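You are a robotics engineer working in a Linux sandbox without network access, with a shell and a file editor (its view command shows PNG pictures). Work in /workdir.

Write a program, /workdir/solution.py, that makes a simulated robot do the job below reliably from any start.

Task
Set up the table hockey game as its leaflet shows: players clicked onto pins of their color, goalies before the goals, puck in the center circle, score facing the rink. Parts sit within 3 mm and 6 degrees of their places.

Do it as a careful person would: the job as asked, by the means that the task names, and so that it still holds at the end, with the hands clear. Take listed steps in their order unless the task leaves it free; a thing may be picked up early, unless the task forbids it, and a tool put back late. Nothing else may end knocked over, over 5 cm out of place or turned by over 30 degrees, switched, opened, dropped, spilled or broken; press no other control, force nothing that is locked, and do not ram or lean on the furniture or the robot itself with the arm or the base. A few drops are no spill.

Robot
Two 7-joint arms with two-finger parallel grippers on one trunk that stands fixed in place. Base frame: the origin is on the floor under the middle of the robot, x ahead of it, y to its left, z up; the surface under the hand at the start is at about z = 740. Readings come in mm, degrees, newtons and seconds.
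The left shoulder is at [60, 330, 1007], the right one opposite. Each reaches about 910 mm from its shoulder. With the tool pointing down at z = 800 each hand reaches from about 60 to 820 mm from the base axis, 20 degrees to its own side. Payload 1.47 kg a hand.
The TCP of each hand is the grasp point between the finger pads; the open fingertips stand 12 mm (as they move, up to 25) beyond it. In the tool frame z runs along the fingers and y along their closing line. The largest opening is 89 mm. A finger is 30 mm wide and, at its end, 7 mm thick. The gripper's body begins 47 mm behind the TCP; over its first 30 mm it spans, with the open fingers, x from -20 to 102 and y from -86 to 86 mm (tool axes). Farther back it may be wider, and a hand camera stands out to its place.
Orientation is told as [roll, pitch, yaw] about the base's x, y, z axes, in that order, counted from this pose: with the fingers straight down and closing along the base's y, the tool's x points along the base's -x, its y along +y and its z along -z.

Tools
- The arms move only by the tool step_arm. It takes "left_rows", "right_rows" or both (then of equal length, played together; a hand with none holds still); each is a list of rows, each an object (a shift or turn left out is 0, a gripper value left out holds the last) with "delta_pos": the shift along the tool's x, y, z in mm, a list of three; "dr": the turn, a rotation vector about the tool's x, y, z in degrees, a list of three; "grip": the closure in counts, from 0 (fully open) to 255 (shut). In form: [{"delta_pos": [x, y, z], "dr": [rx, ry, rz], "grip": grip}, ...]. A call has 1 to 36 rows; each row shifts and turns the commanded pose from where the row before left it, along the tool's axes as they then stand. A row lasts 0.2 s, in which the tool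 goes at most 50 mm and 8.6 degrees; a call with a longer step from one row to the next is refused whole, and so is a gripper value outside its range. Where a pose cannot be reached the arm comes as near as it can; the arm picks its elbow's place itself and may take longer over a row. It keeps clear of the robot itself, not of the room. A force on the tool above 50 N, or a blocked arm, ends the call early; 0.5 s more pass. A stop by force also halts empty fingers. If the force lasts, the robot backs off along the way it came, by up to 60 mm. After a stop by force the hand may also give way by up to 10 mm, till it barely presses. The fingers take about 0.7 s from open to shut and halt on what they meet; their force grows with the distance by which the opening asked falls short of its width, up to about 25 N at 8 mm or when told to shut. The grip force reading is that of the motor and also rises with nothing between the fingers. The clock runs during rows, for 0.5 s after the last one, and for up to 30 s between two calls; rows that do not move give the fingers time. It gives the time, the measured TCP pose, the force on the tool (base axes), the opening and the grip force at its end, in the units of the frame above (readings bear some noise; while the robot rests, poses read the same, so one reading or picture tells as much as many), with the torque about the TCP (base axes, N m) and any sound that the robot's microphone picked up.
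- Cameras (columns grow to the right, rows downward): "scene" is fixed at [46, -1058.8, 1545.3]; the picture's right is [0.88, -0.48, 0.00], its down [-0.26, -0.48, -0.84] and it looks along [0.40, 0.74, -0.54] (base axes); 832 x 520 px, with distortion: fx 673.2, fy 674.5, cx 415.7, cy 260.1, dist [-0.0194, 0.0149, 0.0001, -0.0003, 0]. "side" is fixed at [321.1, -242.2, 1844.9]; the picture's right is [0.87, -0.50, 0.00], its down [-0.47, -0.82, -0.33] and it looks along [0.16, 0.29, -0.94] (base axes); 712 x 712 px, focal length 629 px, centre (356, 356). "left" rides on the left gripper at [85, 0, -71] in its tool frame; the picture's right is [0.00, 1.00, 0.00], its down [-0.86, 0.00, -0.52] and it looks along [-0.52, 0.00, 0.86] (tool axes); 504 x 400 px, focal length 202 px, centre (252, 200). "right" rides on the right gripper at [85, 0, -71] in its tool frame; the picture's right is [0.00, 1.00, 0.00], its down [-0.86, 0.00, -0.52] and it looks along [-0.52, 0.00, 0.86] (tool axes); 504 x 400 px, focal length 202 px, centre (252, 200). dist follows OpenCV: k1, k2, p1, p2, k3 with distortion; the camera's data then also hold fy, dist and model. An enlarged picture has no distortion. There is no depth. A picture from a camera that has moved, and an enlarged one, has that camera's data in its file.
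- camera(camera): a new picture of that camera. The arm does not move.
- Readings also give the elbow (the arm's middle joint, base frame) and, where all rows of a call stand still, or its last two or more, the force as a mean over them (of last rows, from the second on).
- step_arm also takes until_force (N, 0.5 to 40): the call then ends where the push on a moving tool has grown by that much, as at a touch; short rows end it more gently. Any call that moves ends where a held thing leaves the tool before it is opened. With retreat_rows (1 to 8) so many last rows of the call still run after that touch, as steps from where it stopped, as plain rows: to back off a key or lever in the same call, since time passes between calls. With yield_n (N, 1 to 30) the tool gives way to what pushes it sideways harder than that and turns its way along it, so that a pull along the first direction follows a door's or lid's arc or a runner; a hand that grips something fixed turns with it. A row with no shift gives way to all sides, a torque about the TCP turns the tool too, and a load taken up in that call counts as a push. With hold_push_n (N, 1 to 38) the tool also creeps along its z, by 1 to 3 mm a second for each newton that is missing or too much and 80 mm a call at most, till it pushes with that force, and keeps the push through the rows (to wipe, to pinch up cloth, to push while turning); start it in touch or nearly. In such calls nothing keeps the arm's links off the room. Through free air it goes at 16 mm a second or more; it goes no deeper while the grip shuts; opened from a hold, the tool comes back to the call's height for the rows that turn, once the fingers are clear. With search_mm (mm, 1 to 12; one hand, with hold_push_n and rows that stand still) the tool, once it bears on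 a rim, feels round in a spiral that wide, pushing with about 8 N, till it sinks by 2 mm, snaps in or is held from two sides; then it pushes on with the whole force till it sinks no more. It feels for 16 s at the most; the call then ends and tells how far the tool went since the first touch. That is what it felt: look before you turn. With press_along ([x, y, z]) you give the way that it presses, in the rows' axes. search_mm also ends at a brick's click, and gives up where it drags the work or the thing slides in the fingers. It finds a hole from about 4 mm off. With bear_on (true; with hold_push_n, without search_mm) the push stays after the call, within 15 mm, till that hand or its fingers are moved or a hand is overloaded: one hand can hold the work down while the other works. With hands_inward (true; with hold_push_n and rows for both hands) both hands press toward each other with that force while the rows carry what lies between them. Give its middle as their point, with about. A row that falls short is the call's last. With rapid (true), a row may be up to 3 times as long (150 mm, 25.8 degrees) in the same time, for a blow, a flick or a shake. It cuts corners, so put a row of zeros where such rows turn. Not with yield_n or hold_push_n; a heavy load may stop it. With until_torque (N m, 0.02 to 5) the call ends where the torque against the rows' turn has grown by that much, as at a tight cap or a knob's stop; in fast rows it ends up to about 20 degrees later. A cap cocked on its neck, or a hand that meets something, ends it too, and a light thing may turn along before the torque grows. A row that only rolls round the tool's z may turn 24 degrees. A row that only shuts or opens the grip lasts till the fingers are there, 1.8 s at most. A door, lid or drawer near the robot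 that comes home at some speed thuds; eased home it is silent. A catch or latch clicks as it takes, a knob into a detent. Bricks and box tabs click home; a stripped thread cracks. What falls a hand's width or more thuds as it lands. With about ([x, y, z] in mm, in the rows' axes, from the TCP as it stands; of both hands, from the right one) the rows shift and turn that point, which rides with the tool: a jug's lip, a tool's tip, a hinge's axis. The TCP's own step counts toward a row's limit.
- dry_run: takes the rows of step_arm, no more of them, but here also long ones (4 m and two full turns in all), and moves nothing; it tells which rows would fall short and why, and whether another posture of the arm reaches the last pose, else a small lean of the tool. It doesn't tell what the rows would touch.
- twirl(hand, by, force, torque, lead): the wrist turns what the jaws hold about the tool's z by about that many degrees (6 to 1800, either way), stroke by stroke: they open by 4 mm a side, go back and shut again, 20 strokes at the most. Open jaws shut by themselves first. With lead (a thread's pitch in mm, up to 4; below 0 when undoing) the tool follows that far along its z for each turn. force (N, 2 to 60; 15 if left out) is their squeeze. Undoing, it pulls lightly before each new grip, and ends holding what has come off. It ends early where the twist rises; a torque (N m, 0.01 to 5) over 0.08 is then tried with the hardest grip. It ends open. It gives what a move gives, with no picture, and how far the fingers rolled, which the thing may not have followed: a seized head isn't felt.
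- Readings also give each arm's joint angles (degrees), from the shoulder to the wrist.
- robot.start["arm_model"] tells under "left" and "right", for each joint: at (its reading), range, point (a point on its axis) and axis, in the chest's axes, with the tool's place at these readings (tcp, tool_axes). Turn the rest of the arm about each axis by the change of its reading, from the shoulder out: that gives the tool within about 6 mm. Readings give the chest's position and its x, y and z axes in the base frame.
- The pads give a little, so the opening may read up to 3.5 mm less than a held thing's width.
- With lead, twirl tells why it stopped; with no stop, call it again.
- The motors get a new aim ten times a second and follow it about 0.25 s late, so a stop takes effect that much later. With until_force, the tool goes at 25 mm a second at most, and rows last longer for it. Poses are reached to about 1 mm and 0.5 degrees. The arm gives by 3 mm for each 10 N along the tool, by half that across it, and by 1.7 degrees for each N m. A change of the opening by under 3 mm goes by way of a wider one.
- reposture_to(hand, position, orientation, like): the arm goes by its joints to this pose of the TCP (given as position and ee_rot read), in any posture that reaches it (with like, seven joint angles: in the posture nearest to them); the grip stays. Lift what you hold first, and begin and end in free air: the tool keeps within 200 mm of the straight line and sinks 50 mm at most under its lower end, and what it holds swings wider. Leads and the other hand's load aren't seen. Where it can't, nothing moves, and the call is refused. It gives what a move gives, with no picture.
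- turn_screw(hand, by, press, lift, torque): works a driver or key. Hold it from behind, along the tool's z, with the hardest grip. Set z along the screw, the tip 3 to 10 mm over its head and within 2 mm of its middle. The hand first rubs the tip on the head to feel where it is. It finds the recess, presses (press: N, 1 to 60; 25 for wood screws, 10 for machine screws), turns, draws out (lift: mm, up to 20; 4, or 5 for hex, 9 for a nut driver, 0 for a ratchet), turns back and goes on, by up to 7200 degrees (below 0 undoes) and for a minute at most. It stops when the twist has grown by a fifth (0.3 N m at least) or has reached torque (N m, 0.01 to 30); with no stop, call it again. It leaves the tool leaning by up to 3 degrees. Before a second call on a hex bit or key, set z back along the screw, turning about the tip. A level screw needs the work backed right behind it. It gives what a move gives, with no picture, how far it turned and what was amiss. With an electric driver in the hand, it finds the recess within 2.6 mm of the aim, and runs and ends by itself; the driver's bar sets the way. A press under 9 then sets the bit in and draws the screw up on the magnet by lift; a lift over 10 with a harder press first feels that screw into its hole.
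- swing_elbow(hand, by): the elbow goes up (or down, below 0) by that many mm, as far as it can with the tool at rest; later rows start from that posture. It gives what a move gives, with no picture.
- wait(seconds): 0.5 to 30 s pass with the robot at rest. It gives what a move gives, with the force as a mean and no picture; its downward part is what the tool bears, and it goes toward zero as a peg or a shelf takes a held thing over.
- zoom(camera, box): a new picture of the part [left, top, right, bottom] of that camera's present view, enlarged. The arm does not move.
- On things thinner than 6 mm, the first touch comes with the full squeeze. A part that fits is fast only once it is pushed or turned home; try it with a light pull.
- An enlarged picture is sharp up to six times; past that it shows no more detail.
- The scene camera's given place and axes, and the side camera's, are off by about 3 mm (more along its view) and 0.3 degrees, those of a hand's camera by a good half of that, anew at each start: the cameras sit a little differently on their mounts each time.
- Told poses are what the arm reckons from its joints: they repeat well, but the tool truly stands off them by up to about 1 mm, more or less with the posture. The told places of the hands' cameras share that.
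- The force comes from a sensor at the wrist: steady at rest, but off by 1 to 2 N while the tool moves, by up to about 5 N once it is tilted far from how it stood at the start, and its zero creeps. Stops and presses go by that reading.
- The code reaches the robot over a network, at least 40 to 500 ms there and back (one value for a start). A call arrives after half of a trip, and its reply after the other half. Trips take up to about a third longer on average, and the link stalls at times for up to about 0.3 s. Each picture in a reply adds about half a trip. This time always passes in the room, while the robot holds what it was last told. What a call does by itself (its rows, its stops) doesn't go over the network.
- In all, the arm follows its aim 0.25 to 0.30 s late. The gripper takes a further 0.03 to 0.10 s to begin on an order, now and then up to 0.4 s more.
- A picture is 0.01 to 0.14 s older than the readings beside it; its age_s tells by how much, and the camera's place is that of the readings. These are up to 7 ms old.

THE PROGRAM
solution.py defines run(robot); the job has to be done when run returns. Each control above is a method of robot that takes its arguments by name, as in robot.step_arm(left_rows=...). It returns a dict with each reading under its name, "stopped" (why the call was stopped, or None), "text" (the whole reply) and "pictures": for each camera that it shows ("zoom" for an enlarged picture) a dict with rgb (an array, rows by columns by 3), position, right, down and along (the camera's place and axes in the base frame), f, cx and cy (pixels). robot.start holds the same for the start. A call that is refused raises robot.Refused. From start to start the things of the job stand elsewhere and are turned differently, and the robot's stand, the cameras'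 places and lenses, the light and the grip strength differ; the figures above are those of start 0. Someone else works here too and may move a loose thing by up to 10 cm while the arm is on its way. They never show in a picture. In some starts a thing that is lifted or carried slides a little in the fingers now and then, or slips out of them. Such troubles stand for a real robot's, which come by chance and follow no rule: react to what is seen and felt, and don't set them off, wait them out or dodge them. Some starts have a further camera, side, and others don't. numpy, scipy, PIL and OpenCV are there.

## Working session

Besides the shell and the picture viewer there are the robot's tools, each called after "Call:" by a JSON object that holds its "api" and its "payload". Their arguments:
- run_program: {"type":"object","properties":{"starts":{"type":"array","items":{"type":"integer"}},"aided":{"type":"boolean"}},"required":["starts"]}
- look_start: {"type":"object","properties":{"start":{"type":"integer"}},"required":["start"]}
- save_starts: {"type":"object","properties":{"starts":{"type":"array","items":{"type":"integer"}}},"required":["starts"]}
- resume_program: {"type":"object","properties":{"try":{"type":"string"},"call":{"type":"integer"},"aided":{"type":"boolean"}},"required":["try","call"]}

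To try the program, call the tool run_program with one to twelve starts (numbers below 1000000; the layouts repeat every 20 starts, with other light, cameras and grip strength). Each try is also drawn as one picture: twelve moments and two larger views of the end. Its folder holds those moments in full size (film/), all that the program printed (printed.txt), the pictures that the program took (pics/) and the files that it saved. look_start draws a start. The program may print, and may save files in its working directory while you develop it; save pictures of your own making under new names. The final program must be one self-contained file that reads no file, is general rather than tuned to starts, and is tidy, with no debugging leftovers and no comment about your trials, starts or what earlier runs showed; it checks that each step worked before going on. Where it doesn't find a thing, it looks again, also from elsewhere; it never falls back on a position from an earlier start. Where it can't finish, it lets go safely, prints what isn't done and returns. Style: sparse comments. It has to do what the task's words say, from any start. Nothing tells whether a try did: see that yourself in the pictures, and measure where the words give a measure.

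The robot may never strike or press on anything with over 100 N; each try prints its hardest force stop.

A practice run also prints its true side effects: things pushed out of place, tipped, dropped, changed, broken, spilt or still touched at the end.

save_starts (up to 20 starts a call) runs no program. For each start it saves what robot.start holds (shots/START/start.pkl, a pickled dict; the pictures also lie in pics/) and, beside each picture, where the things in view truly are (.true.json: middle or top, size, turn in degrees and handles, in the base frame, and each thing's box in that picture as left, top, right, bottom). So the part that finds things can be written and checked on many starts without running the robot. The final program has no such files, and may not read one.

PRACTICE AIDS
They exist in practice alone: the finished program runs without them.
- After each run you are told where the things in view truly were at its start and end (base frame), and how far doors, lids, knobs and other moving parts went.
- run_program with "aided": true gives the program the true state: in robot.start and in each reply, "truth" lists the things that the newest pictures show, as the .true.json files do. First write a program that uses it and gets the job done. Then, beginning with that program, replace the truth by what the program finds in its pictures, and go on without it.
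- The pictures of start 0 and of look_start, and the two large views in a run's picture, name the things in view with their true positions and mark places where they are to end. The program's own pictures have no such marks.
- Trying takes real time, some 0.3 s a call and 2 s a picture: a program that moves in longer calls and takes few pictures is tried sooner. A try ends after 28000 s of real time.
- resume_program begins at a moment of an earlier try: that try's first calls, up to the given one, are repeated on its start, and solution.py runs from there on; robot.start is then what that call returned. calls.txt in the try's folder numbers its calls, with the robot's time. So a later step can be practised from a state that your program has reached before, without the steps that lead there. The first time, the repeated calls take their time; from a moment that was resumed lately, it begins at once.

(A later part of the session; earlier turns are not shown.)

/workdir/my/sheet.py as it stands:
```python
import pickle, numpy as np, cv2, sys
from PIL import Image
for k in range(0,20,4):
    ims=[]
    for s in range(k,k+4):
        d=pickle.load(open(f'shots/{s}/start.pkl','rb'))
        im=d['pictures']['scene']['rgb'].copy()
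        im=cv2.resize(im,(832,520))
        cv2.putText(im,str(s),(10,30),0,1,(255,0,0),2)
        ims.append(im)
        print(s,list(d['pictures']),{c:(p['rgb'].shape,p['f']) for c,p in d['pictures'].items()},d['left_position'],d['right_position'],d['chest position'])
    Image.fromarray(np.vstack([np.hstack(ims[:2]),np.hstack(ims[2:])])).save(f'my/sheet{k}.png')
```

```bash
cd /workdir; for s in 117 65 66 64; do echo == $s; grep -nE "SETBACK|MOVE|FOUND|50 N|blocked|force on the tool (rose|went)|END" runs/037_start$s/trace.txt | cut -c1-260 | head -70; done
```

```text
== 117
5:  83  153.0 FOUND 27 lacking [] 43s
6:  83  153.0 MOVE goal left cost 0.5 from [330.4 362.1 740.2] yaw -75.7 lean 0.0 to [ 468.6 -175.6  756.1] yaw 90.0 lean 0.0 depth 8 grip [ 0.   0.  33.6] spin 0 tilt 0 w 65.4 (81, 75) 1s
9:  88  194.3 SETBACK FORCED DROP goal 45
11:  92  201.4 SETBACK the goal slipped out (array([330.8, 363.6, 858.7]),)
22: 103  223.2 FOUND 27 lacking [] 2s
23: 103  223.2 MOVE orange goalie right cost 0.2 from [ 746.  -371.1  740.2] yaw -99.1 lean 0.0 to [ 471.8 -284.5  740.1] yaw -90.0 lean 0.0 depth 0 grip [ 0.  -1.  55.8] spin -90 tilt 0 w 27.1 (43, 37) 2s
26: 109  244.3 SETBACK FORCED DROP orange goalie 45
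28: 113  251.2 SETBACK the orange goalie slipped out (array([ 744.8, -371.2,  880.2]),)
35: 123  267.9 FOUND 27 lacking [] 1s
36: 123  267.9 MOVE orange goalie right cost 3.8 from [ 744.9 -371.9  740. ] yaw -94.1 lean 0.0 to [ 471.8 -284.5  740.1] yaw -90.0 lean 0.0 depth 0 grip [ 1.7 -2.  55.8] spin 60 tilt 0 w 27.0 (43, 37) 2s
39: 129  289.6 SETBACK FORCED DROP orange goalie 45
41: 133  296.5 SETBACK the orange goalie slipped out (array([ 742.8, -373.9,  881.1]),)
52: 143  312.1 FOUND 27 lacking [] 8s
53: 143  312.1 MOVE goal right cost 5.4 from [ 731.6 -297.1  740.1] yaw 13.7 lean 0.0 to [468.5 134.4 756.1] yaw -90.0 lean 0.0 depth 8 grip [ 0.7 -2.  32.5] spin -180 tilt 7 w 65.4 (79, 75) 0s
62: 156  354.0 MOVE fallen goal left cost 9.1 from [321.6 406.  740.1] yaw -58.3 lean 0.0 to [ 490.3 -300.8  759.1] yaw 111.9 lean 90.0 depth 0 grip [-13.3   0.   27.4] spin -180 tilt 50 w 69.3 (85, 79) 4s
79: 183  428.6 FOUND 27 lacking [] 0s
81: 187  445.0 MOVE goal right cost 0.0 from [ 491.3 -269.6  740.1] yaw 88.4 lean 0.0 to [ 468.4 -175.2  756.1] yaw 90.0 lean 0.0 depth 8 grip [ 0.   0.  33.6] spin 0 tilt 0 w 65.4 (81, 75) 0s
84: 194  461.3 SETBACK the goal could not be gripped (array([ 490.3, -281.6,  759.3]),)
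93: 204  481.9 FOUND 27 lacking [] 0s
95: 208  498.9 MOVE goal right cost 9.1 from [ 445.  -325.4  740.1] yaw 81.4 lean 0.0 to [ 468.4 -175.2  756.1] yaw 90.0 lean 0.0 depth 8 grip [-13.9   0.   33.1] spin -180 tilt 20 w 65.4 (71, 75) 3s
104: 221  528.0 MOVE purple skater right cost 0.0 from [389.8 245.5 740.2] yaw -33.9 lean 0.0 to [411.7  72.1 756.1] yaw -90.1 lean 0.0 depth 8 grip [ 0.  -1.  49.8] spin -90 tilt 0 w 26.8 (43, 37) 0s
113: 234  553.8 MOVE purple skater left cost 0.2 from [331.6 245.  740.3] yaw -129.8 lean 0.0 to [469.5  22.3 756.1] yaw -90.1 lean 0.0 depth 8 grip [ 0.  -1.  49.8] spin -90 tilt 0 w 26.8 (43, 37) 0s
123: 249  590.9 MOVE purple skater left cost 0.0 from [512.2 309.  740.1] yaw 40.5 lean 0.0 to [542.6 -54.7 756.1] yaw -90.0 lean 0.0 depth 8 grip [ 0.  -1.  49.8] spin 90 tilt 0 w 26.8 (43, 37) 0s
132: 262  618.2 MOVE purple skater left cost 0.0 from [435.4 290.6 740.3] yaw 162.7 lean 0.0 to [394.2 -55.2 756.1] yaw -90.0 lean 0.0 depth 8 grip [ 0.  -1.  49.8] spin -90 tilt 0 w 26.8 (43, 37) 0s
143: 279  666.5 MOVE purple skater left cost 0.0 from [426.4 367.2 740.2] yaw 127.3 lean 0.0 to [526.1  71.5 756.1] yaw -90.0 lean 0.0 depth 8 grip [ 0.  -1.  49.8] spin -90 tilt 0 w 26.8 (43, 37) 0s
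152: 292  697.3 MOVE purple goalie left cost 0.7 from [287.9 157.7 740.1] yaw -159.8 lean 0.0 to [468.2 104.8 756.1] yaw -89.8 lean 0.0 depth 8 grip [ 0.  -1.  55.8] spin 90 tilt 0 w 27.1 (43, 34) 0s
163: 308  736.7 MOVE post right cost 0.2 from [ 592.1 -369.5  744.9] yaw 88.5 lean 0.0 to [584.5  19.3 760.1] yaw -89.8 lean 0.0 depth 20 grip [-0.   0.  91.9] spin 30 tilt 0 w 10.0 (26, 20) 0s
166: 316  761.9 SETBACK FORCED DROP post 14
168: 321  777.1 SETBACK the post slipped out (array([451.1, 276.2, 904.5]),)
178: 334  809.8 FOUND 27 lacking [] 2s
179: 334  809.8 MOVE post right cost 0.2 from [ 593.8 -313.3  745. ] yaw 88.5 lean 0.0 to [584.5  19.3 760.1] yaw -89.8 lean 0.0 depth 20 grip [ 0.   0.  91.9] spin -180 tilt 0 w 9.9 (26, 20) 0s
190: 358  862.9 MOVE fallen orange goalie right cost 14.8 from [ 783.6 -413.4  740. ] yaw 1.6 lean 0.0 to [ 692.3 -355.3  740.1] yaw -150.0 lean 0.0 depth 0 grip [ 4.6 -3.3 30.7] spin -180 tilt 20 w 22.9 (39, 33) 2s
201: 381  921.8 FOUND 27 lacking [] 0s
202: 381  921.8 MOVE fallen orange goalie right cost 7.7 from [ 694.6 -358.1  740.1] yaw -155.8 lean 0.0 to [ 419.  -358.4  772.1] yaw -68.1 lean 90.0 depth 0 grip [13.4 -1.9 30.8] spin -180 tilt 20 w 20.2 (36, 24) 1s
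220: 410  983.9 FOUND 27 lacking [] 1s
222: 414 1001.5 MOVE fallen post left cost 0.2 from [416.  285.6 740. ] yaw 1.0 lean 0.0 to [466.2 327.4 790.1] yaw -68.1 lean 90.0 depth 0 grip [25.   0.  26.9] spin -180 tilt 0 w 9.9 (26, 20) 1s
224: 417 1013.3 MOVE fallen post left cost 0.0 from [413.2 287.9 740. ] yaw 0.0 lean 0.0 to [466.2 327.4 790.1] yaw -68.1 lean 90.0 depth 0 grip [25.   0.  26.9] spin -180 tilt 0 w 9.9 (26, 20) 1s
236: 439 1057.2 FOUND 27 lacking [] 0s
237: 439 1057.2 MOVE post left cost 0.0 from [467.9 331.3 740.1] yaw -120.0 lean 0.0 to [584.9 -60.2 760.1] yaw -90.0 lean 0.0 depth 20 grip [ 0.   0.  91.9] spin -150 tilt 0 w 10.0 (26, 20) 0s
247: 462 1105.5 MOVE scoreboard right cost 0.2 from [ 499.9 -409.5  740. ] yaw 79.9 lean 0.0 to [584.  -20.7 844.1] yaw -90.0 lean 0.0 depth 16 grip [ 0.  0. 44.] spin -180 tilt 0 w 22.0 (38, 32) 0s
250: 469 1128.1 SETBACK FORCED DROP scoreboard 48
251: 470 1136.2     step_arm {} [655.7, -152.5, 798.3] [0.3, -1.3, -0.4] 22.1 stopped in row 31 (right hand): the force on the tool passed its limit at 50 N (the readings are from after the stop); the commanded pose is now the measured one
254: 473 1141.8 SETBACK the scoreboard slipped out (array([ 655.9, -152.2,  868.1]),)
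262: 483 1161.8 FOUND 26 lacking ['scoreboard'] 18s
296: 541 1270.1 FOUND 22 lacking ['post', 'goal', 'purple skater', 'scoreboard'] 258s
322: 599 1390.8 FOUND 24 lacking ['goal', 'purple skater', 'scoreboard'] 148s
324: 601 1426.1 END cpu 530s
== 65
5:  81  130.2 FOUND 27 lacking [] 42s
6:  81  130.2 MOVE goal left cost 0.2 from [297.9 312.7 740.2] yaw 162.9 lean 0.0 to [419.7 184.2 755.9] yaw -90.0 lean 0.0 depth 8 grip [ 0.   0.  33.6] spin 0 tilt 0 w 65.4 (81, 75) 0s
9:  86  173.0 SETBACK FORCED DROP goal 45
11:  90  179.9 SETBACK the goal slipped out (array([297.8, 313.5, 858.6]),)
23: 100  195.6 FOUND 27 lacking [] 2s
24: 100  195.6 MOVE goal right cost 1.4 from [ 505.6 -348.4  740.2] yaw -14.0 lean 0.0 to [419.7 184.2 755.9] yaw -90.0 lean 0.0 depth 8 grip [-6.   0.  33.6] spin -180 tilt 0 w 65.4 (81, 75) 0s
34: 115  231.9 MOVE fallen goal left cost 5.2 from [309.9 309.4 740.1] yaw 162.7 lean 0.0 to [433.7 345.2 758.9] yaw 31.6 lean 90.0 depth 0 grip [-10.5   0.   29.4] spin 0 tilt 20 w 69.3 (85, 79) 0s
49: 139  283.0 FOUND 27 lacking [] 0s
50: 139  283.0 MOVE goal left cost 0.0 from [449.6 372.4 740. ] yaw 59.2 lean 0.0 to [ 419.9 -125.5  755.9] yaw 90.0 lean 0.0 depth 8 grip [ 0.   0.  33.6] spin 0 tilt 0 w 65.4 (81, 75) 0s
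59: 153  316.7 MOVE purple skater left cost 0.0 from [238.7  58.2 740. ] yaw -23.1 lean 0.0 to [361.6 121.2 755.9] yaw -90.0 lean 0.0 depth 8 grip [ 0.  -1.  49.8] spin 90 tilt 0 w 26.8 (43, 37) 0s
62: 158  326.4 SETBACK FORCED DROP purple skater 45
64: 162  332.8 SETBACK the purple skater slipped out (array([238.9,  57.3, 874.6]),)
69: 172  346.5 FOUND 27 lacking [] 1s
70: 172  346.5 MOVE purple skater left cost 0.0 from [238.7  58.  740.1] yaw -26.8 lean 0.0 to [477.6 121.3 755.9] yaw -90.0 lean 0.0 depth 8 grip [ 0.  -1.  49.8] spin -90 tilt 0 w 26.8 (43, 37) 0s
74: 180  368.3 SETBACK FORCED DROP purple skater 45
77: 184  374.6 SETBACK the purple skater slipped out (array([238. ,  57.1, 874.8]),)
82: 194  392.4 FOUND 26 lacking ['purple skater'] 13s
106: 252  483.1 FOUND 26 lacking ['purple skater'] 118s
130: 310  595.3 FOUND 26 lacking ['purple skater'] 110s
131: 310  595.3 MOVE purple skater left cost 0.0 from [382.8 421.7 740.3] yaw -94.3 lean 0.0 to [477.6 121.3 755.9] yaw -90.0 lean 0.0 depth 8 grip [ 0.  -1.  49.8] spin -90 tilt 0 w 26.8 (43, 37) 0s
140: 323  650.9 MOVE purple goalie left cost 1.1 from [586.  186.1 740.4] yaw -66.3 lean 0.0 to [419.7 155.  755.9] yaw -90.0 lean 0.0 depth 8 grip [ 0.  -1.  55.8] spin 90 tilt 0 w 27.1 (43, 34) 0s
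150: 337  678.3 MOVE purple skater left cost 1.4 from [238.7 424.1 740.3] yaw 129.0 lean 0.0 to [493.9  -5.  755.9] yaw -90.0 lean 0.0 depth 8 grip [-0.  -2.5 49.7] spin 90 tilt 10 w 26.8 (43, 37) 0s
161: 353  716.8 MOVE purple skater left cost 2.0 from [225.4 203.8 740.3] yaw -42.3 lean 0.0 to [420.1  71.9 755.9] yaw -90.0 lean 0.0 depth 8 grip [ 0.   2.  49.3] spin 90 tilt 20 w 26.8 (43, 37) 0s
170: 366  739.4 MOVE purple skater left cost 2.9 from [238.5 344.5 740.4] yaw 118.4 lean 0.0 to [345.8  -5.1 755.9] yaw -90.0 lean 0.0 depth 8 grip [-0.  -4.  49.3] spin 90 tilt 20 w 26.8 (43, 37) 0s
179: 382  784.4 END cpu 306s
== 66
5:  82  129.7 FOUND 27 lacking [] 42s
6:  82  129.7 MOVE goal left cost 0.0 from [526.4 429.7 740. ] yaw 96.3 lean 0.0 to [519.4 134.8 756. ] yaw -90.0 lean 0.0 depth 8 grip [ 0.   0.  33.6] spin 0 tilt 0 w 65.4 (81, 75) 0s
9:  87  174.0 SETBACK FORCED DROP goal 45
11:  91  180.3 SETBACK the goal slipped out (array([526. , 430.8, 858.4]),)
22: 101  193.4 FOUND 27 lacking [] 3s
23: 101  193.4 MOVE goal right cost 0.2 from [ 499.1 -391.   740.1] yaw -111.5 lean 0.0 to [519.4 134.8 756. ] yaw -90.0 lean 0.0 depth 8 grip [ 0.   0.  33.6] spin 0 tilt 0 w 65.4 (81, 75) 0s
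33: 116  229.0 MOVE fallen goal left cost 12.0 from [524.5 406.9 739.9] yaw 95.6 lean 0.0 to [541.2 -22.9 756. ] yaw -90.0 lean 0.0 depth 0 grip [-8.2  0.  29.8] spin -180 tilt 0 w 69.3 (85, 79) 2s
44: 140  279.4 FOUND 27 lacking [] 0s
45: 140  279.4 MOVE fallen goal right cost 8.1 from [540.9 -21.5 755.9] yaw -90.1 lean 0.0 to [ 431.2 -355.   759. ] yaw 11.0 lean 90.0 depth 0 grip [-13.3   0.   27.4] spin -180 tilt 50 w 69.3 (85, 79) 5s
60: 164  336.4 FOUND 27 lacking [] 0s
61: 164  336.4 MOVE goal right cost 0.0 from [ 430.1 -383.6  740.1] yaw -89.3 lean 0.0 to [ 519.2 -174.5  756. ] yaw 90.0 lean 0.0 depth 8 grip [ 0.   0.  33.6] spin 0 tilt 0 w 65.4 (81, 75) 0s
71: 179  372.8 MOVE purple skater right cost 0.0 from [349.4 112.1 740.1] yaw -74.1 lean 0.0 to [519.6  22.4 756. ] yaw -90.0 lean 0.0 depth 8 grip [ 0.  -1.  49.8] spin 90 tilt 0 w 26.8 (43, 37) 0s
74: 185  390.4 SETBACK FORCED DROP purple skater 45
76: 189  396.6 SETBACK the purple skater slipped out (array([349.3, 111.6, 875.2]),)
82: 202  427.7 FOUND 27 lacking [] 1s
83: 202  427.7 MOVE purple skater left cost 0.0 from [350.4 112.2 740. ] yaw -70.8 lean 0.0 to [593.6 -54.7 756. ] yaw -90.0 lean 0.0 depth 8 grip [ 0.  -1.  49.8] spin -90 tilt 0 w 26.8 (43, 37) 0s
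87: 209  447.3 SETBACK FORCED DROP purple skater 45
90: 213  453.5 SETBACK the purple skater slipped out (array([349. , 112.5, 875. ]),)
95: 223  469.3 FOUND 26 lacking ['purple skater'] 16s
118: 280  557.3 FOUND 26 lacking ['purple skater'] 118s
142: 338  660.1 FOUND 26 lacking ['purple skater'] 101s
143: 338  660.1 MOVE purple skater left cost 0.0 from [489.5 257.3 740.3] yaw 167.6 lean 0.0 to [593.6 -54.7 756. ] yaw -90.0 lean 0.0 depth 8 grip [ 0.  -1.  49.8] spin 90 tilt 0 w 26.8 (43, 37) 0s
154: 354  723.3 MOVE purple skater left cost 0.1 from [389.4 356.2 740.1] yaw -138.9 lean 0.0 to [461.4  71.6 756. ] yaw -90.0 lean 0.0 depth 8 grip [ 0.  -1.  49.8] spin 90 tilt 0 w 26.8 (43, 37) 0s
163: 370  767.0 MOVE purple skater left cost 0.0 from [435.2 357.4 740.1] yaw -4.1 lean 0.0 to [577.4  71.7 756. ] yaw -90.0 lean 0.0 depth 8 grip [ 0.  -1.  49.8] spin -90 tilt 0 w 26.8 (43, 37) 0s
172: 384  798.0 MOVE purple skater left cost 1.0 from [754.7 205.8 740.2] yaw 59.0 lean 0.0 to [519.3  22.7 756. ] yaw -90.0 lean 0.0 depth 8 grip [ 0.   0.5 49.7] spin 90 tilt 10 w 26.8 (43, 37) 0s
183: 401  840.8 MOVE purple goalie left cost 6.0 from [425.9 222.3 740.3] yaw 88.3 lean 0.0 to [519.2 105.8 756. ] yaw -89.9 lean 0.0 depth 8 grip [ 0.  -1.  55.8] spin 90 tilt 0 w 27.1 (43, 34) 0s
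196: 422  897.3 END cpu 309s
== 64
6:  83  114.6 FOUND 27 lacking [] 46s
7:  83  114.6 MOVE goal left cost 0.0 from [674.4 118.9 740.1] yaw 130.7 lean 0.0 to [469.9 -14.9 755.9] yaw -90.2 lean 0.0 depth 8 grip [ 0.   0.  33.6] spin -180 tilt 0 w 65.4 (81, 75) 0s
10:  88  154.2 SETBACK FORCED DROP goal 45
12:  92  160.5 SETBACK the goal slipped out (array([674.6, 119.2, 859.6]),)
23: 103  179.5 FOUND 27 lacking [] 3s
24: 103  179.5 MOVE goal right cost 0.2 from [ 735.4 -431.4  740.3] yaw 106.7 lean 0.0 to [469.9 -14.9 755.9] yaw -90.2 lean 0.0 depth 8 grip [ 0.   0.  33.6] spin -180 tilt 0 w 65.4 (81, 75) 0s
33: 118  219.0 MOVE fallen goal left cost 9.9 from [695.1  95.  740. ] yaw 118.9 lean 0.0 to [ 490.8 -166.9  755.9] yaw 89.7 lean 0.0 depth 0 grip [-7.1 -0.  29.7] spin -180 tilt 10 w 69.3 (85, 79) 1s
45: 145  278.8 FOUND 27 lacking [] 0s
46: 145  278.8 MOVE fallen goal right cost 3.6 from [ 491.5 -166.1  755.9] yaw 90.0 lean 0.0 to [ 453.6 -507.8  758.9] yaw 62.8 lean 90.0 depth 0 grip [-10.5   0.   29.4] spin 0 tilt 20 w 69.3 (85, 79) 1s
63: 167  318.1 FOUND 27 lacking [] 0s
64: 167  318.1 MOVE goal right cost 0.0 from [ 437.7 -531.8  739.9] yaw -120.6 lean 0.0 to [ 468.1 -325.1  755.9] yaw 89.7 lean 0.0 depth 8 grip [ 0.   0.  33.6] spin 0 tilt 0 w 65.4 (81, 75) 0s
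73: 180  346.8 MOVE purple skater right cost 0.0 from [368.9 190.7 740.1] yaw -6.1 lean 0.0 to [ 469.9 -126.9  755.9] yaw -90.2 lean 0.0 depth 8 grip [ 0.  -1.  49.8] spin 90 tilt 0 w 26.8 (43, 37) 0s
76: 186  357.6 SETBACK FORCED DROP purple skater 45
78: 190  363.2 SETBACK the purple skater slipped out (array([368.9, 189.1, 876.3]),)
88: 202  387.3 FOUND 27 lacking [] 9s
89: 202  387.3 MOVE purple skater left cost 0.0 from [287.6 133.8 740.1] yaw 11.1 lean 0.0 to [ 395.7 -203.6  755.9] yaw -90.2 lean 0.0 depth 8 grip [ 0.  -1.  49.8] spin 90 tilt 0 w 26.8 (43, 37) 0s
92: 207  410.5 SETBACK FORCED DROP purple skater 45
94: 211  416.2 SETBACK the purple skater slipped out (array([288.1, 133.2, 874.7]),)
102: 221  428.1 FOUND 27 lacking [] 1s
103: 221  428.1 MOVE purple skater left cost 0.1 from [369.  190.6 740. ] yaw -1.0 lean 0.0 to [ 395.7 -203.6  755.9] yaw -90.2 lean 0.0 depth 8 grip [ 0.  -1.  49.8] spin -90 tilt 0 w 26.8 (43, 37) 0s
113: 236  459.4 MOVE purple skater right cost 0.2 from [289.7 132.7 740. ] yaw 10.6 lean 0.0 to [ 543.6 -204.5  755.9] yaw -90.2 lean 0.0 depth 8 grip [ 0.  -1.  49.8] spin -90 tilt 0 w 26.8 (43, 37) 0s
122: 250  491.9 MOVE purple skater right cost 0.4 from [395.9  81.7 740.1] yaw 81.7 lean 0.0 to [411.9 -77.5 755.9] yaw -90.2 lean 0.0 depth 8 grip [ 0.  -1.  49.8] spin -90 tilt 0 w 26.8 (37, 37) 0s
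132: 266  530.3 MOVE purple goalie right cost 1.5 from [423.  210.1 740. ] yaw 30.0 lean 0.0 to [469.7 -44.  755.9] yaw -90.1 lean 0.0 depth 8 grip [ 0.  -1.  55.8] spin -90 tilt 0 w 27.1 (43, 31) 0s
141: 279  555.3 MOVE purple skater left cost 1.6 from [624.2 186.8 740.1] yaw 17.9 lean 0.0 to [ 469.1 -126.9  755.9] yaw -90.1 lean 0.0 depth 8 grip [-0.  -2.5 49.7] spin -90 tilt 10 w 26.8 (37, 37) 0s
151: 294  587.4 MOVE purple skater left cost 7.1 from [791.1 161.4 740. ] yaw -11.5 lean 0.0 to [527.4 -78.3 755.9] yaw -90.2 lean 0.0 depth 8 grip [-2.7  2.6 48.7] spin -240 tilt 30 w 24.1 (40, 34) 0s
161: 310  623.9 MOVE post right cost 0.2 from [ 578.2 -513.8  745.2] yaw 81.6 lean 0.0 to [ 585.2 -130.2  759.9] yaw -90.2 lean 0.0 depth 20 grip [ 0.   0.  91.9] spin 0 tilt 0 w 9.9 (26, 20) 0s
164: 318  644.6 SETBACK FORCED DROP post 14
166: 322  655.3 SETBACK the post slipped out (array([393.2, 180. , 904. ]),)
175: 334  678.8 FOUND 26 lacking ['post'] 1s
199: 391  743.5 FOUND 26 lacking ['post'] 11s
227: 449  826.0 FOUND 26 lacking ['post'] 10s
228: 449  826.0 MOVE post right cost 0.2 from [ 586.8 -458.7  745. ] yaw 81.6 lean 0.0 to [ 585.2 -130.2  759.9] yaw -90.2 lean 0.0 depth 20 grip [-0.  -0.  91.9] spin -210 tilt 0 w 10.0 (26, 20) 0s
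239: 474  883.4 END cpu 109s
```

View /workdir/runs/037_start117/film.png

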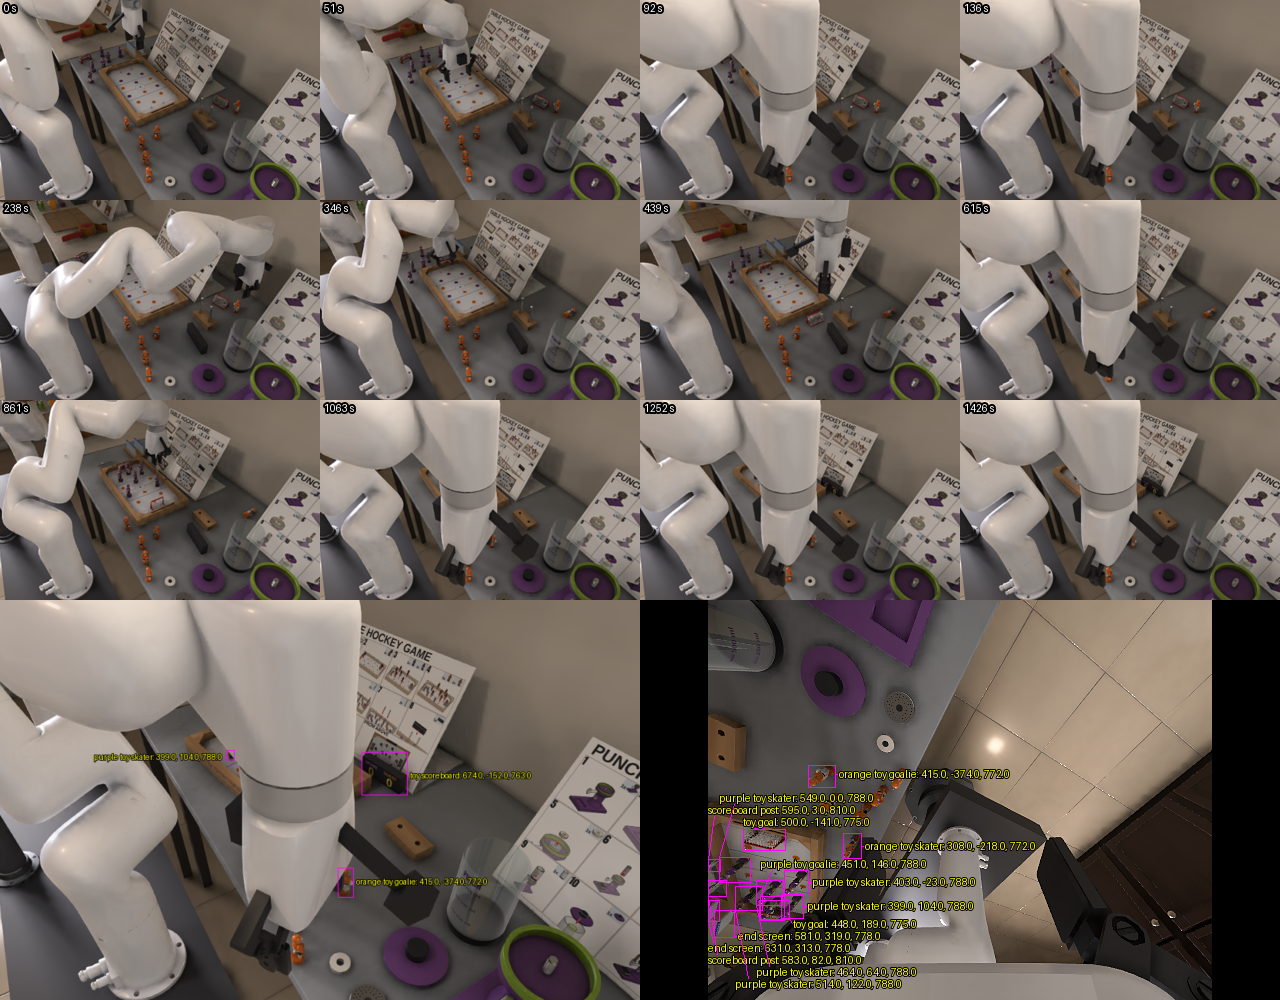

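```bash
cd /workdir; sed -n 164,228p runs/037_start64/trace.txt | cut -c1-200; cat dev/lib.py | sed -n 20,60p; ls -t dev | head; cat dev/sheet.py
```

```text
 318  644.6 SETBACK FORCED DROP post 14
 322  655.3   width 0.0 J [ 29  48  54  73 -47  88  52] drift 35
 322  655.3 SETBACK the post slipped out (array([393.2, 180. , 904. ]),)
 324  662.9     reposture_to {'hand': 'right'} [210.3, -589.8, 1079.7] [0.0, 0.1, 0.0] 0.0 
 334  678.8   fit <genexpr> rink v 108 [-0.7  0.7 -0.2 -0.  -0.  -0.1] 0.66
 334  678.8   fit <genexpr> rink v 108 [-0.7  0.7 -0.2 -0.  -0.  -0.1] 0.66
 334  678.8   rec refresh screen holder v 108 [-1.  -0.7  0.3] 0.56
 334  678.8   rec refresh end screen v 108 [-0.1  0.2 -0.2] 0.53
 334  678.8   rec refresh puck v 108 [-1.3  0.4  0. ] 0.80
 334  678.8   rec strays fallen post v 108 [ 1.8 -1.1 -0.3] 0.48
 334  678.8   read_score 6 0  [ 689.  -549.9  740. ] yaw -159.8 lean 0.0
 334  678.8 FOUND 26 lacking ['post'] 1s
 391  743.5   rec refresh screen holder v 114 [1.1 0.4 0. ] 0.67
 391  743.5   rec refresh end screen v 114 [ 0.3 -0.8  0.6] 0.62
 391  743.5   rec refresh end screen v 114 [0.5 0.2 0.1] 0.62
 391  743.5   rec refresh post holder v 114 [-0.2  0.9 -0.7] 0.53
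 391  743.5   rec refresh post v 114 [-0.1  0.4 -0. ] 0.74
 391  743.5   rec refresh goal v 114 [-0.6  0.5  0.6] 0.43
 391  743.5   rec refresh purple skater v 114 [-0.5  1.4  2.3] 0.48
 391  743.5   rec refresh purple skater v 114 [-0.7  0.7  0.5] 0.49
 391  743.5   rec refresh purple goalie v 114 [-0.8  1.3  1.6] 0.40
 391  743.5   rec refresh purple skater v 114 [-0.   0.5 -0.9] 0.46
 391  743.5   rec refresh orange skater v 114 [-0.6  0.3  0.7] 0.60
 391  743.5   rec refresh orange skater v 114 [-0.5 -0.2  2.3] 0.55
 391  743.5   rec refresh orange skater v 114 [-0.3 -0.1  0.7] 0.54
 391  743.5   rec refresh orange skater v 114 [-0.3  0.1 -0.5] 0.59
 391  743.5   rec refresh orange skater v 114 [-0.3  0.3 -0.3] 0.60
 391  743.5   rec refresh orange goalie v 114 [ 0.   0.2 -0.2] 0.52
 391  743.5   rec refresh scoreboard v 114 [-0.1 -0.  -0.2] 0.82
 391  743.5   rec refresh puck v 114 [ 0.6  0.6 -0. ] 0.98
 391  743.5   rec refresh goal v 114 [1.8 0.4 0.3] 0.55
 391  743.5   rec refresh purple skater v 114 [-0.2  0.5  0.7] 0.49
 391  743.5   rec refresh purple skater v 114 [ 0.3  0.5 -1.8] 0.53
 391  743.5   rec strays fallen post v 114 [-0.4 -0.3 -1.2] 0.56
 391  743.5   read_score 36 0  [ 688.9 -549.9  740. ] yaw -160.0 lean 0.0
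 391  743.5 FOUND 26 lacking ['post'] 11s
 421  793.6     reposture_to {'hand': 'right'} [210.2, -590.1, 1080.3] [0.0, 0.0, 0.0] 88.8 
 449  826.0   rec refresh screen holder v 150 [-0.4 -0.7 -0. ] 0.69
 449  826.0   rec refresh end screen v 150 [-0.2 -0.1 -0.1] 0.77
 449  826.0   rec refresh end screen v 150 [-0.4  0.1  0.1] 0.60
 449  826.0   rec refresh post holder v 150 [ 0.1 -0.1 -0.1] 0.59
 449  826.0   rec refresh post v 150 [ 0.  -0.4  0. ] 0.67
 449  826.0   rec refresh goal v 150 [-0.5  0.3  0.1] 0.49
 449  826.0   rec refresh purple skater v 150 [-0.1 -0.   0.3] 0.59
 449  826.0   rec refresh purple skater v 150 [-0.4 -0.   1.2] 0.49
 449  826.0   rec refresh purple goalie v 150 [-0.6  0.3  1.1] 0.49
 449  826.0   rec refresh purple skater v 150 [ 0.8  0.2 -2.4] 0.49
 449  826.0   rec refresh orange skater v 150 [ 0.8 -0.1  0.6] 0.54
 449  826.0   rec refresh orange skater v 150 [ 0.  -0.4  0.6] 0.50
 449  826.0   rec refresh orange skater v 150 [ 0.6 -0.1 -0.4] 0.60
 449  826.0   rec refresh orange skater v 150 [ 0.4 -0.5  0.4] 0.57
 449  826.0   rec refresh orange skater v 150 [ 1.  -0.1 -2.9] 0.65
 449  826.0   rec refresh orange goalie v 150 [-0.2 -0.2 -0.6] 0.56
 449  826.0   rec refresh scoreboard v 150 [ 0.5 -0.1  0.3] 0.87
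 449  826.0   rec refresh puck v 150 [ 0.  -0.3  0. ] 0.96
 449  826.0   rec refresh goal v 150 [2.  0.2 0.4] 0.55
 449  826.0   rec refresh purple skater v 150 [0.1 0.1 2. ] 0.60
 449  826.0   rec refresh purple skater v 150 [ 1.   0.2 -1.8] 0.60
 449  826.0   rec strays post v 150 [ 1.6 -0.4  0. ] 0.38
 449  826.0   rec strays post v 150 [ 2.4 -0.2 -0. ] 0.34
 449  826.0   rec strays post v 150 [-0.7 -0.3 -0. ] 0.34
 449  826.0   rec strays fallen post v 150 [-1.4  1.1 -0.4] 0.50
 449  826.0   read_score 36 0  [ 689.4 -550.   740.1] yaw -159.7 lean 0.0
 449  826.0 FOUND 26 lacking ['post'] 10s
 449  826.0 MOVE post right cost 0.2 from [ 586.8 -458.7  745. ] yaw 81.6 lean 0.0 to [ 585.2 -130.2  759.9] yaw -90.2 lean 0.0 depth 20 grip [-0.  -0.  91.9] spin -210 tilt 0 w 10.0 (26, 20) 0s
    """build(P)->solids; groups: list of [pose,views]; free: names in P"""
    P={k:np.array(v,float) for k,v in P.items()}
    idx=[(k,j) for k in free for j in range(P[k].size)]
    n=len(idx); x=np.zeros(n+6*len(groups)+6*len(cams)); m0=[c.mount.copy() for c in cams]
    prior=np.r_[np.full(n,sig),np.tile(np.array(pp)+1e-3,len(groups)),np.tile([2,2,3,.25,.25,.25],len(cams))]
    def par(x):
        Q={k:v.copy() for k,v in P.items()}
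        for (k,j),d in zip(idx,x): Q[k].flat[j]+=d
        return Q
    def setc(x):
        for i,c in enumerate(cams): c.mount=m0[i]+x[n+6*len(groups)+6*i:][:6]
        for g in groups:
            for v in g[1]: v.align()
    for reach in reaches:
        setc(x); M=Model(build(par(x)),P.get('step',1.0)); seen=[]
        for gi,(T,views) in enumerate(groups):
            T=nudged(T,x[n+6*gi:][:6])
            for v in views:
                e=v.edges(M,T,reach)
                if not e: continue
                u=np.einsum('kij,nkj->nki',M.to_unit,e[0][:,None]-M.centre)
                r=np.where(M.shape==BALL,norm(u,axis=2),np.where(M.shape==ROD,np.maximum(norm(u[...,:2],axis=2),abs(u[...,2])),abs(u).max(2)))
                o=abs(r-1).argmin(1)
                seen.append((gi,v,o,u[np.arange(len(o)),o],e))
        def misses(x):
            setc(x); S=build(par(x)); c=np.array([s[2] for s in S]); A=np.array([s[3] for s in S])
            return np.concatenate([((v.project(apply(nudged(groups[gi][0],x[n+6*gi:][:6]),c[o]+np.einsum('nij,nj->ni',A[o],u)))-e[1])*e[2]).sum(1) for gi,v,o,u,e in seen])
        w=np.concatenate([s[4][3] for s in seen])
        x=solve(misses,w*3,x,prior,.6*reach); r=misses(x)
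        if verbose: print('reach',reach,'n',len(r),'rms',np.sqrt(np.average(np.minimum(r*r,1),weights=w)).round(3),'w',w.mean().round(2))
    for gi,g in enumerate(groups): g[0]=nudged(g[0],x[n+6*gi:][:6])
    Q=par(x)
    if verbose:
        for k in free: print(k,Q[k].round(2).tolist())
        for g in groups: print(show(g[0]))
        for c in cams: print('mount',c.mount)
    return Q
def V_(d,cam=None):
    if cam is None:
        cam=Camera(); cam.mount=d['mount']; cam.tint=d['tint']
    v=View(d,cam,None,None); T=d.get('tool'); v.tool=T if isinstance(T,np.ndarray) else v.told@inv(LENS); v.hand=Model(hand_solids(d.get('w',88.7)),50)
drop5.py
solution_037pre.py
e44.py
f4.py
drop4.py
f2.py
e43.py
hook.py
f3.py
scene_031_start113.pkl
"""sheet.py run t0 t1 [n] [scale] [maxcount]: the zoom pictures of a run between two times"""
import sys,glob,cv2,json,numpy as np
r,t0,t1=sys.argv[1],float(sys.argv[2]),float(sys.argv[3]); n=int(sys.argv[4]) if len(sys.argv)>4 else 4; k=float(sys.argv[5]) if len(sys.argv)>5 else .75
calls=[l.split() for l in open(f'/workdir/runs/{r}/calls.txt') if l.split()[-1]=='zoom']
pics=sorted(glob.glob(f'/workdir/runs/{r}/pics/*_zoom.png'),key=lambda f:int(f.split('/')[-1].split('_')[0]))
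calls=calls[-len(pics):]
ims=[]
for c,f in zip(calls,pics):
    if t0<=float(c[1])<=t1:
        im=cv2.resize(cv2.imread(f)[::-1,::-1],None,fx=k,fy=k,interpolation=cv2.INTER_AREA)
        cv2.putText(im,f'{c[0]} {c[1]}s',(4,16),0,.5,(0,255,255),1); ims.append(im)
ims=ims[:int(sys.argv[6]) if len(sys.argv)>6 else 16]
while len(ims)%n: ims.append(ims[0]*0)
cv2.imwrite('/workdir/my/t.png',np.vstack([np.hstack(ims[j:j+n]) for j in range(0,len(ims),n)]))
```

```bash
cd /workdir; cat src/30_view.py
```

```text
# ---------------------------------------------------------------- pictures

# hue, its tolerance, and the saturation range, in the plane of log(R/G) and log(B/G)
PAINTS = {'orange': (-50, 20, 0.8, 9), 'wood': (-57, 18, 0.3, 0.95), 'purple': (50, 26, 0.33, 9),
          'red': (-3, 18, 0.5, 9), 'blue': (128, 26, 0.3, 9), 'green': (-103, 16, 0.55, 9),
          'yellow': (-88, 14, 0.45, 9)}
GREYS = {'white': 2.6, 'steel': 2.6, 'black': -2.6, 'slate': -5.2}  # the contrast of a doubled brightness
REVERSED = {'steel': 1, 'slate': 0.5}  # how much an edge counts that steps the other way
LENS = frame((85, 0, -71.35), np.c_[(0, 1, 0), (-0.8558, 0, -0.5173), (-0.5173, 0, 0.8558)])


def ramp(value, low, high):
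    return np.clip((value - low) / (high - low), 0, 1)


def sample(image, uv):
    """Bilinear values of an image at any array of pixel places."""
    flat = np.zeros((-(-uv[..., 0].size // 512) * 512 or 512, 2), np.float32)
    flat[:uv[..., 0].size] = uv.reshape(-1, 2)
    out = cv2.remap(image, flat.reshape(-1, 512, 2), None, cv2.INTER_LINEAR, borderMode=cv2.BORDER_REPLICATE)
    return out.reshape(len(flat), -1)[:uv[..., 0].size].reshape(uv.shape[:-1] + image.shape[2:])


class Camera:
    """What has been learnt about a hand camera: the error of its mount, and its colour cast."""

    def __init__(self):
        self.mount = np.zeros(6)
        self.tint = np.zeros(2)


class View:
    def __init__(self, picture, camera, tool, hand):
        self.rgb = picture['rgb']
        self.told = frame(picture['position'], np.c_[picture['right'], picture['down'], picture['along']])
        self.f, self.middle = picture['f'], np.array([picture['cx'], picture['cy']]) - 0.5
        self.camera, self.tool, self.hand = camera, tool, hand
        self.clear = None
        self.align()

    def align(self):
        self.pose = self.told @ nudged(np.eye(4), self.camera.mount)
        self.eye = self.pose[:3, 3]

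    def project(self, points):
        local = (points - self.eye) @ self.pose[:3, :3]
        return self.middle + self.f * local[..., :2] / np.maximum(local[..., 2:], 1e-3)

    def rays(self, uv):
        return unit(np.concatenate([(uv - self.middle) / self.f, np.ones_like(uv[..., :1])], -1) @ self.pose[:3, :3].T)

    def inside(self, uv, border=2):
        return ((uv > border) & (uv < np.array(self.rgb.shape[1::-1]) - 1 - border)).all(-1)

    def sees(self, points):
        """Whether points lie in the picture and clear of the hand."""
        uv = self.project(points)
        if self.clear is None:
            rays = self.rays(grid(np.arange(4, 504, 8.0), np.arange(4, 400, 8.0)).reshape(-1, 2))
            hit = self.hand.cast(apply(inv(self.tool), self.eye), rays @ self.tool[:3, :3])[1]
            self.clear = cv2.erode(np.float32(hit < 0).reshape(63, 50).T, None)
        return self.inside(uv) & (sample(self.clear, (uv - 4) / 8) > 0.5)

    def unhidden(self, points, others):
        """Whether points lie in the picture with neither the hand nor the other bodies before them."""
        keep = self.inside(self.project(points))
        for body, pose in [*others, (self.hand, self.tool)]:
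            eye, local = apply(inv(pose), self.eye), apply(inv(pose), points[keep])
            keep[keep] = body.cast(eye, unit(local - eye))[0] > norm(local - eye, axis=1) - 1
        return keep

    def chroma(self):
        r, g, b = np.log(cv2.GaussianBlur(np.float32(self.rgb), (0, 0), 0.8) + 3).transpose(2, 0, 1)
        return r - g - np.float32(self.camera.tint[0]), b - g - np.float32(self.camera.tint[1])

    @lru_cache(45)
    def map(self, paint):
        """An image that is higher by about 1 on that paint than beside it."""
        if paint in GREYS:
            grey = np.float32((np.minimum if paint == 'white' else np.maximum).reduce(cv2.split(self.rgb)))
            return np.log2(cv2.GaussianBlur(grey, (0, 0), 0.6) + 4) * GREYS[paint]
        strength, angle = cv2.cartToPolar(*self.chroma(), angleInDegrees=True)
        hue, spread, low, high = PAINTS[paint]
        found = np.exp(-0.5 * np.square(np.square(wrap(angle - hue) / spread)))
        return found * ramp(strength, 0.65 * low, 1.2 * low) * ramp(-strength, -1.2 * high, -0.85 * high)

    def contrast(self, paints, inner, outer):
        """How well each pair of pixel places shows its paint ending between them (-1 to 1)."""
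        result = np.zeros(inner.shape[:-1], np.float32)
        for paint in set(paints):
            k = paints == paint
            step = sample(self.map(paint), inner[k]) - sample(self.map(paint), outer[k])
            result[k] = np.clip(np.maximum(step, -step * REVERSED.get(paint, -1)), -1, 1)
        return result

    def outline(self, model, pose, others=()):
        """The model's visible outline: points in its own frame, pixel places, normals, pixels per mm, paints."""
        point, normal, paint = model.outline(apply(inv(pose), self.eye))
        world = apply(pose, point)
        uv = self.project(world)
        keep = paint != 'none'
        keep[keep] = self.unhidden(world[keep], others)
        across = self.project(apply(pose, point[keep] + normal[keep])) - uv[keep]
        # the picture is not square to off-axis rays, so the normal is taken from the projected tangent
        tangent = np.cross(normal[keep] @ pose[:3, :3].T, unit(world[keep] - self.eye))
        normal = unit((self.project(world[keep] + tangent) - uv[keep])[:, ::-1] * (1, -1))
        scale = (normal * across).sum(1, keepdims=True)
        return point[keep], uv[keep], normal * np.sign(scale), abs(scale[:, 0]), paint[keep]

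    def edges(self, model, pose, reach, others=()):
        """Seeks the true edge within reach mm of each outline point."""
        point, uv, normal, scale, paint = self.outline(model, pose, others)
        if not len(point):
            return None
        span = np.maximum(reach * scale, 2.0)[:, None]
        steps = np.linspace(-1, 1, 25) * span

        def at(shift):
            return uv[:, None] + (steps + shift)[..., None] * normal[:, None]
        side = np.clip(0.45 * scale, 1.2, 3.0)[:, None]
        slope = norm(np.subtract(*sample(np.float32(self.rgb), np.array([at(0.8), at(-0.8)]))), axis=-1)
        fits = np.maximum(self.contrast(paint, at(-side), at(side)), 0) * self.inside(at(0))
        merit = fits * slope * np.exp(-0.9 * (steps / span) ** 2)
        rows, best = np.arange(len(point)), merit.argmax(1)
        near = np.clip(best[:, None] + (-1, 0, 1), 0, 24)
        bump = (fits * slope)[rows[:, None], near] ** 2 + 1e-9
        found = (steps[rows[:, None], near] * bump).sum(1) / bump.sum(1)
        weight = fits[rows, best] * ramp(slope[rows, best], 1.5, 6) * (best > 0) * (best < 24)
        return point, uv + found[:, None] * normal, normal / scale[:, None], weight


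def solve(misses, weights, start, prior, tolerance):
    """Robust least squares about zero with prior deviations; misses(x) is in mm."""
    x = start.copy()
    for _ in range(3):
        r = misses(x)
        J = np.stack([(misses(x + 0.01 * e) - r) / 0.01 for e in np.eye(len(x))], 1)
        w = weights / (1 + (r / tolerance) ** 2) ** 2
        x -= np.linalg.solve(J.T @ (J * w[:, None]) + np.diag(prior ** -2.0), J.T @ (w * r) + x / prior ** 2)
    return x


def fit(model, pose, views, prior, reaches=(3, 1.5, 0.8), others=(), pivot=None):
    """Fits a pose to the edges in the views. The prior's six deviations are in the pivot's frame.

    Returns the pose and the share of the outline that was found in place.
    """
    pivot = frame(pose[:3, 3]) if pivot is None else pivot
    rest, prior = inv(pivot) @ pose, np.array(prior, float) + 1e-3
    x = np.zeros(6)

    def placed(x):
        return pivot @ nudged(np.eye(4), x) @ rest

    def misses(x):
        T = placed(x)
        return np.concatenate([((v.project(apply(T, p)) - uv) * n).sum(1) for v, (p, uv, n, _) in seen])
    for reach in reaches:
        seen = [(v, e) for v in views if (e := v.edges(model, placed(x), reach, others))]
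        if not seen:
            return pose, 0.0
        weights = np.concatenate([e[3] for _, e in seen])
        x = solve(misses, weights * 600 * len(seen) / max(len(weights), 60), x, prior, 0.6 * reach)
    return placed(x), float(np.mean(weights * (abs(misses(x)) < max(0.7, 0.6 * reaches[-1]))))


def match(model, poses, views, radius=0, step=1, others=()):
    """The best of some poses, each tried at level shifts up to radius. Returns its score and the pose."""
    ticks = np.arange(-radius, radius + 0.01, step)
    shifts = grid(ticks, ticks, [0.0]).reshape(-1, 3)
    best = -1.0, poses[0]
    for pose in poses:
        total, count = np.zeros(len(shifts)), 0
        for view in views:
            point, _, normal, scale, paint = view.outline(model, pose, others)
            if len(point):
                uv = view.project(apply(pose, point)[:, None] + shifts)
                out = (normal * np.maximum(max(0.7 * step, 1) * scale, 1.2)[:, None])[:, None]
                total += view.contrast(paint, uv - out, uv + out).sum(0)
                count += len(point)
        score = total / max(count, 0.06 * len(model.owner))
        if score.max() > best[0]:
            best = float(score.max()), shifted(pose, shifts[score.argmax()])
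    return best


def agreement(model, pose, views, others=()):
    """How well the views show the outline (up to 1), and the sum of the evidence for it."""
    sums = np.zeros((2, 2))
    for view in views:
        _, uv, normal, scale, paint = view.outline(model, pose, others)
        out = normal * np.maximum(scale, 1.2)[:, None]
        weights = np.sqrt(balance(normal)) * [paint == paint, paint == model.paint[0]]
        sums += [weights @ view.contrast(paint, uv - out, uv + out), weights.sum(1)]
    whole, main = sums[0] / np.maximum(sums[1], (6, 2))
    return min(whole, 1.5 * main), sums[0, 0] - 0.25 * sums[1, 0]


def balance(normals):
    """Weights that let the short sides of an outline count like the long ones."""
    return 1 / ((normals[:, :2] @ normals[:, :2].T > 0.8).sum(1) + 1)


def edge_plan(views, cells, paint, top, bottom):
    """For each cell of a level grid and each of twelve headings: how well the views show a wall of
    that paint facing that way, and whether they look there. From behind its top shows, else its foot."""
    def facing(x, y):
        return np.cos(headings) * np.float32(x) + np.sin(headings) * np.float32(y)
    headings = np.radians(np.arange(0, 360, 30, np.float32))[:, None, None]
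    total, weight = sums = np.zeros((2, 12) + cells.shape[:2], np.float32)
    for view in views:
        rough = view.inside(view.project(cells[::8, ::8] + Z * bottom), -40)
        if not rough.any():
            continue
        part = tuple(slice(max(8 * k.min() - 8, 0), 8 * k.max() + 8) for k in np.nonzero(rough))
        behind = facing(*(cells[part] - view.eye).transpose(2, 0, 1)[:2]) > 0
        for height, side in ((top, behind), (bottom, ~behind)):
            spots = cells[part] + Z * height
            fall = facing(*np.gradient(-2 * sample(view.map(paint), view.project(spots))))
            trust = side * np.float32(view.sees(spots) * unit(spots - view.eye)[..., 2] ** 4)
            total[:, part[0], part[1]] += trust * fall.clip(-1, 1, out=fall)
            weight[:, part[0], part[1]] += trust
    sums /= weight + 0.03
    return sums


def seek(model, height, views, centre, radius, turns, cell):
    """Sweeps a model's outline over a level square at a height; gives the poses of the peaks, best first."""
    point, normal, paint = model.outline(Z * 9000)
    shares = np.cumsum(balance(normal) * (paint != 'none'))
    probes = np.searchsorted(shares, (np.arange(72) + 0.5) / 72 * shares[-1])
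    point, normal, paint = point[probes], normal[probes], paint[probes]
    depth, hit = model.cast(Z * -9000, unit(point - 0.3 * normal + Z * 9000))
    foot = np.where((hit >= 0) & (model.paint[hit] == paint), depth - 9000, point[:, 2])
    rise = max(4 * cell, np.ptp(point[:, 2]) / 12)
    walls = list(zip(paint, *(height + np.round(z / rise) * rise for z in (point[:, 2], foot))))
    size = norm(point[:, :2], axis=1).max()
    pad, half = int(size / cell) + 2, int(radius / cell)
    ticks = np.arange(-half - pad, half + pad + 1) * cell
    cells = grid(centre[0] + ticks, centre[1] + ticks, [0.0])[:, :, 0]
    yaws = np.linspace(0, turns, 1 + int(math.radians(turns) * size / cell / 2), endpoint=False)
    span = 2 * half + 1
    sums = np.zeros((len(yaws), 2, span, span), np.float32)
    for wall in sorted(set(walls)):
        plan = edge_plan(views, cells, *wall)
        for total, yaw in zip(sums, yaws):
            for k in (k for k in range(len(walls)) if walls[k] == wall):
                i, j = np.round(turn(Z * yaw) @ point[k] / cell)[:2].astype(int) + pad
                total += plan[:, round((heading(normal[k]) + yaw) / 30) % 12, i:i + span, j:j + span]
    for total, weight in sums:
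        total /= 0.8 * weight + 0.2 * len(walls)
    best = sums[:, 0].max(0)
    peaks = np.argwhere((best == ndimage.maximum_filter(best, int(24 / cell) | 1)) & (best > 0.05))
    return [upright(*cells[i + pad, j + pad, :2], height, yaws[sums[:, 0, i, j].argmax()])
            for i, j in sorted(peaks, key=lambda p: -best[tuple(p)])]
```

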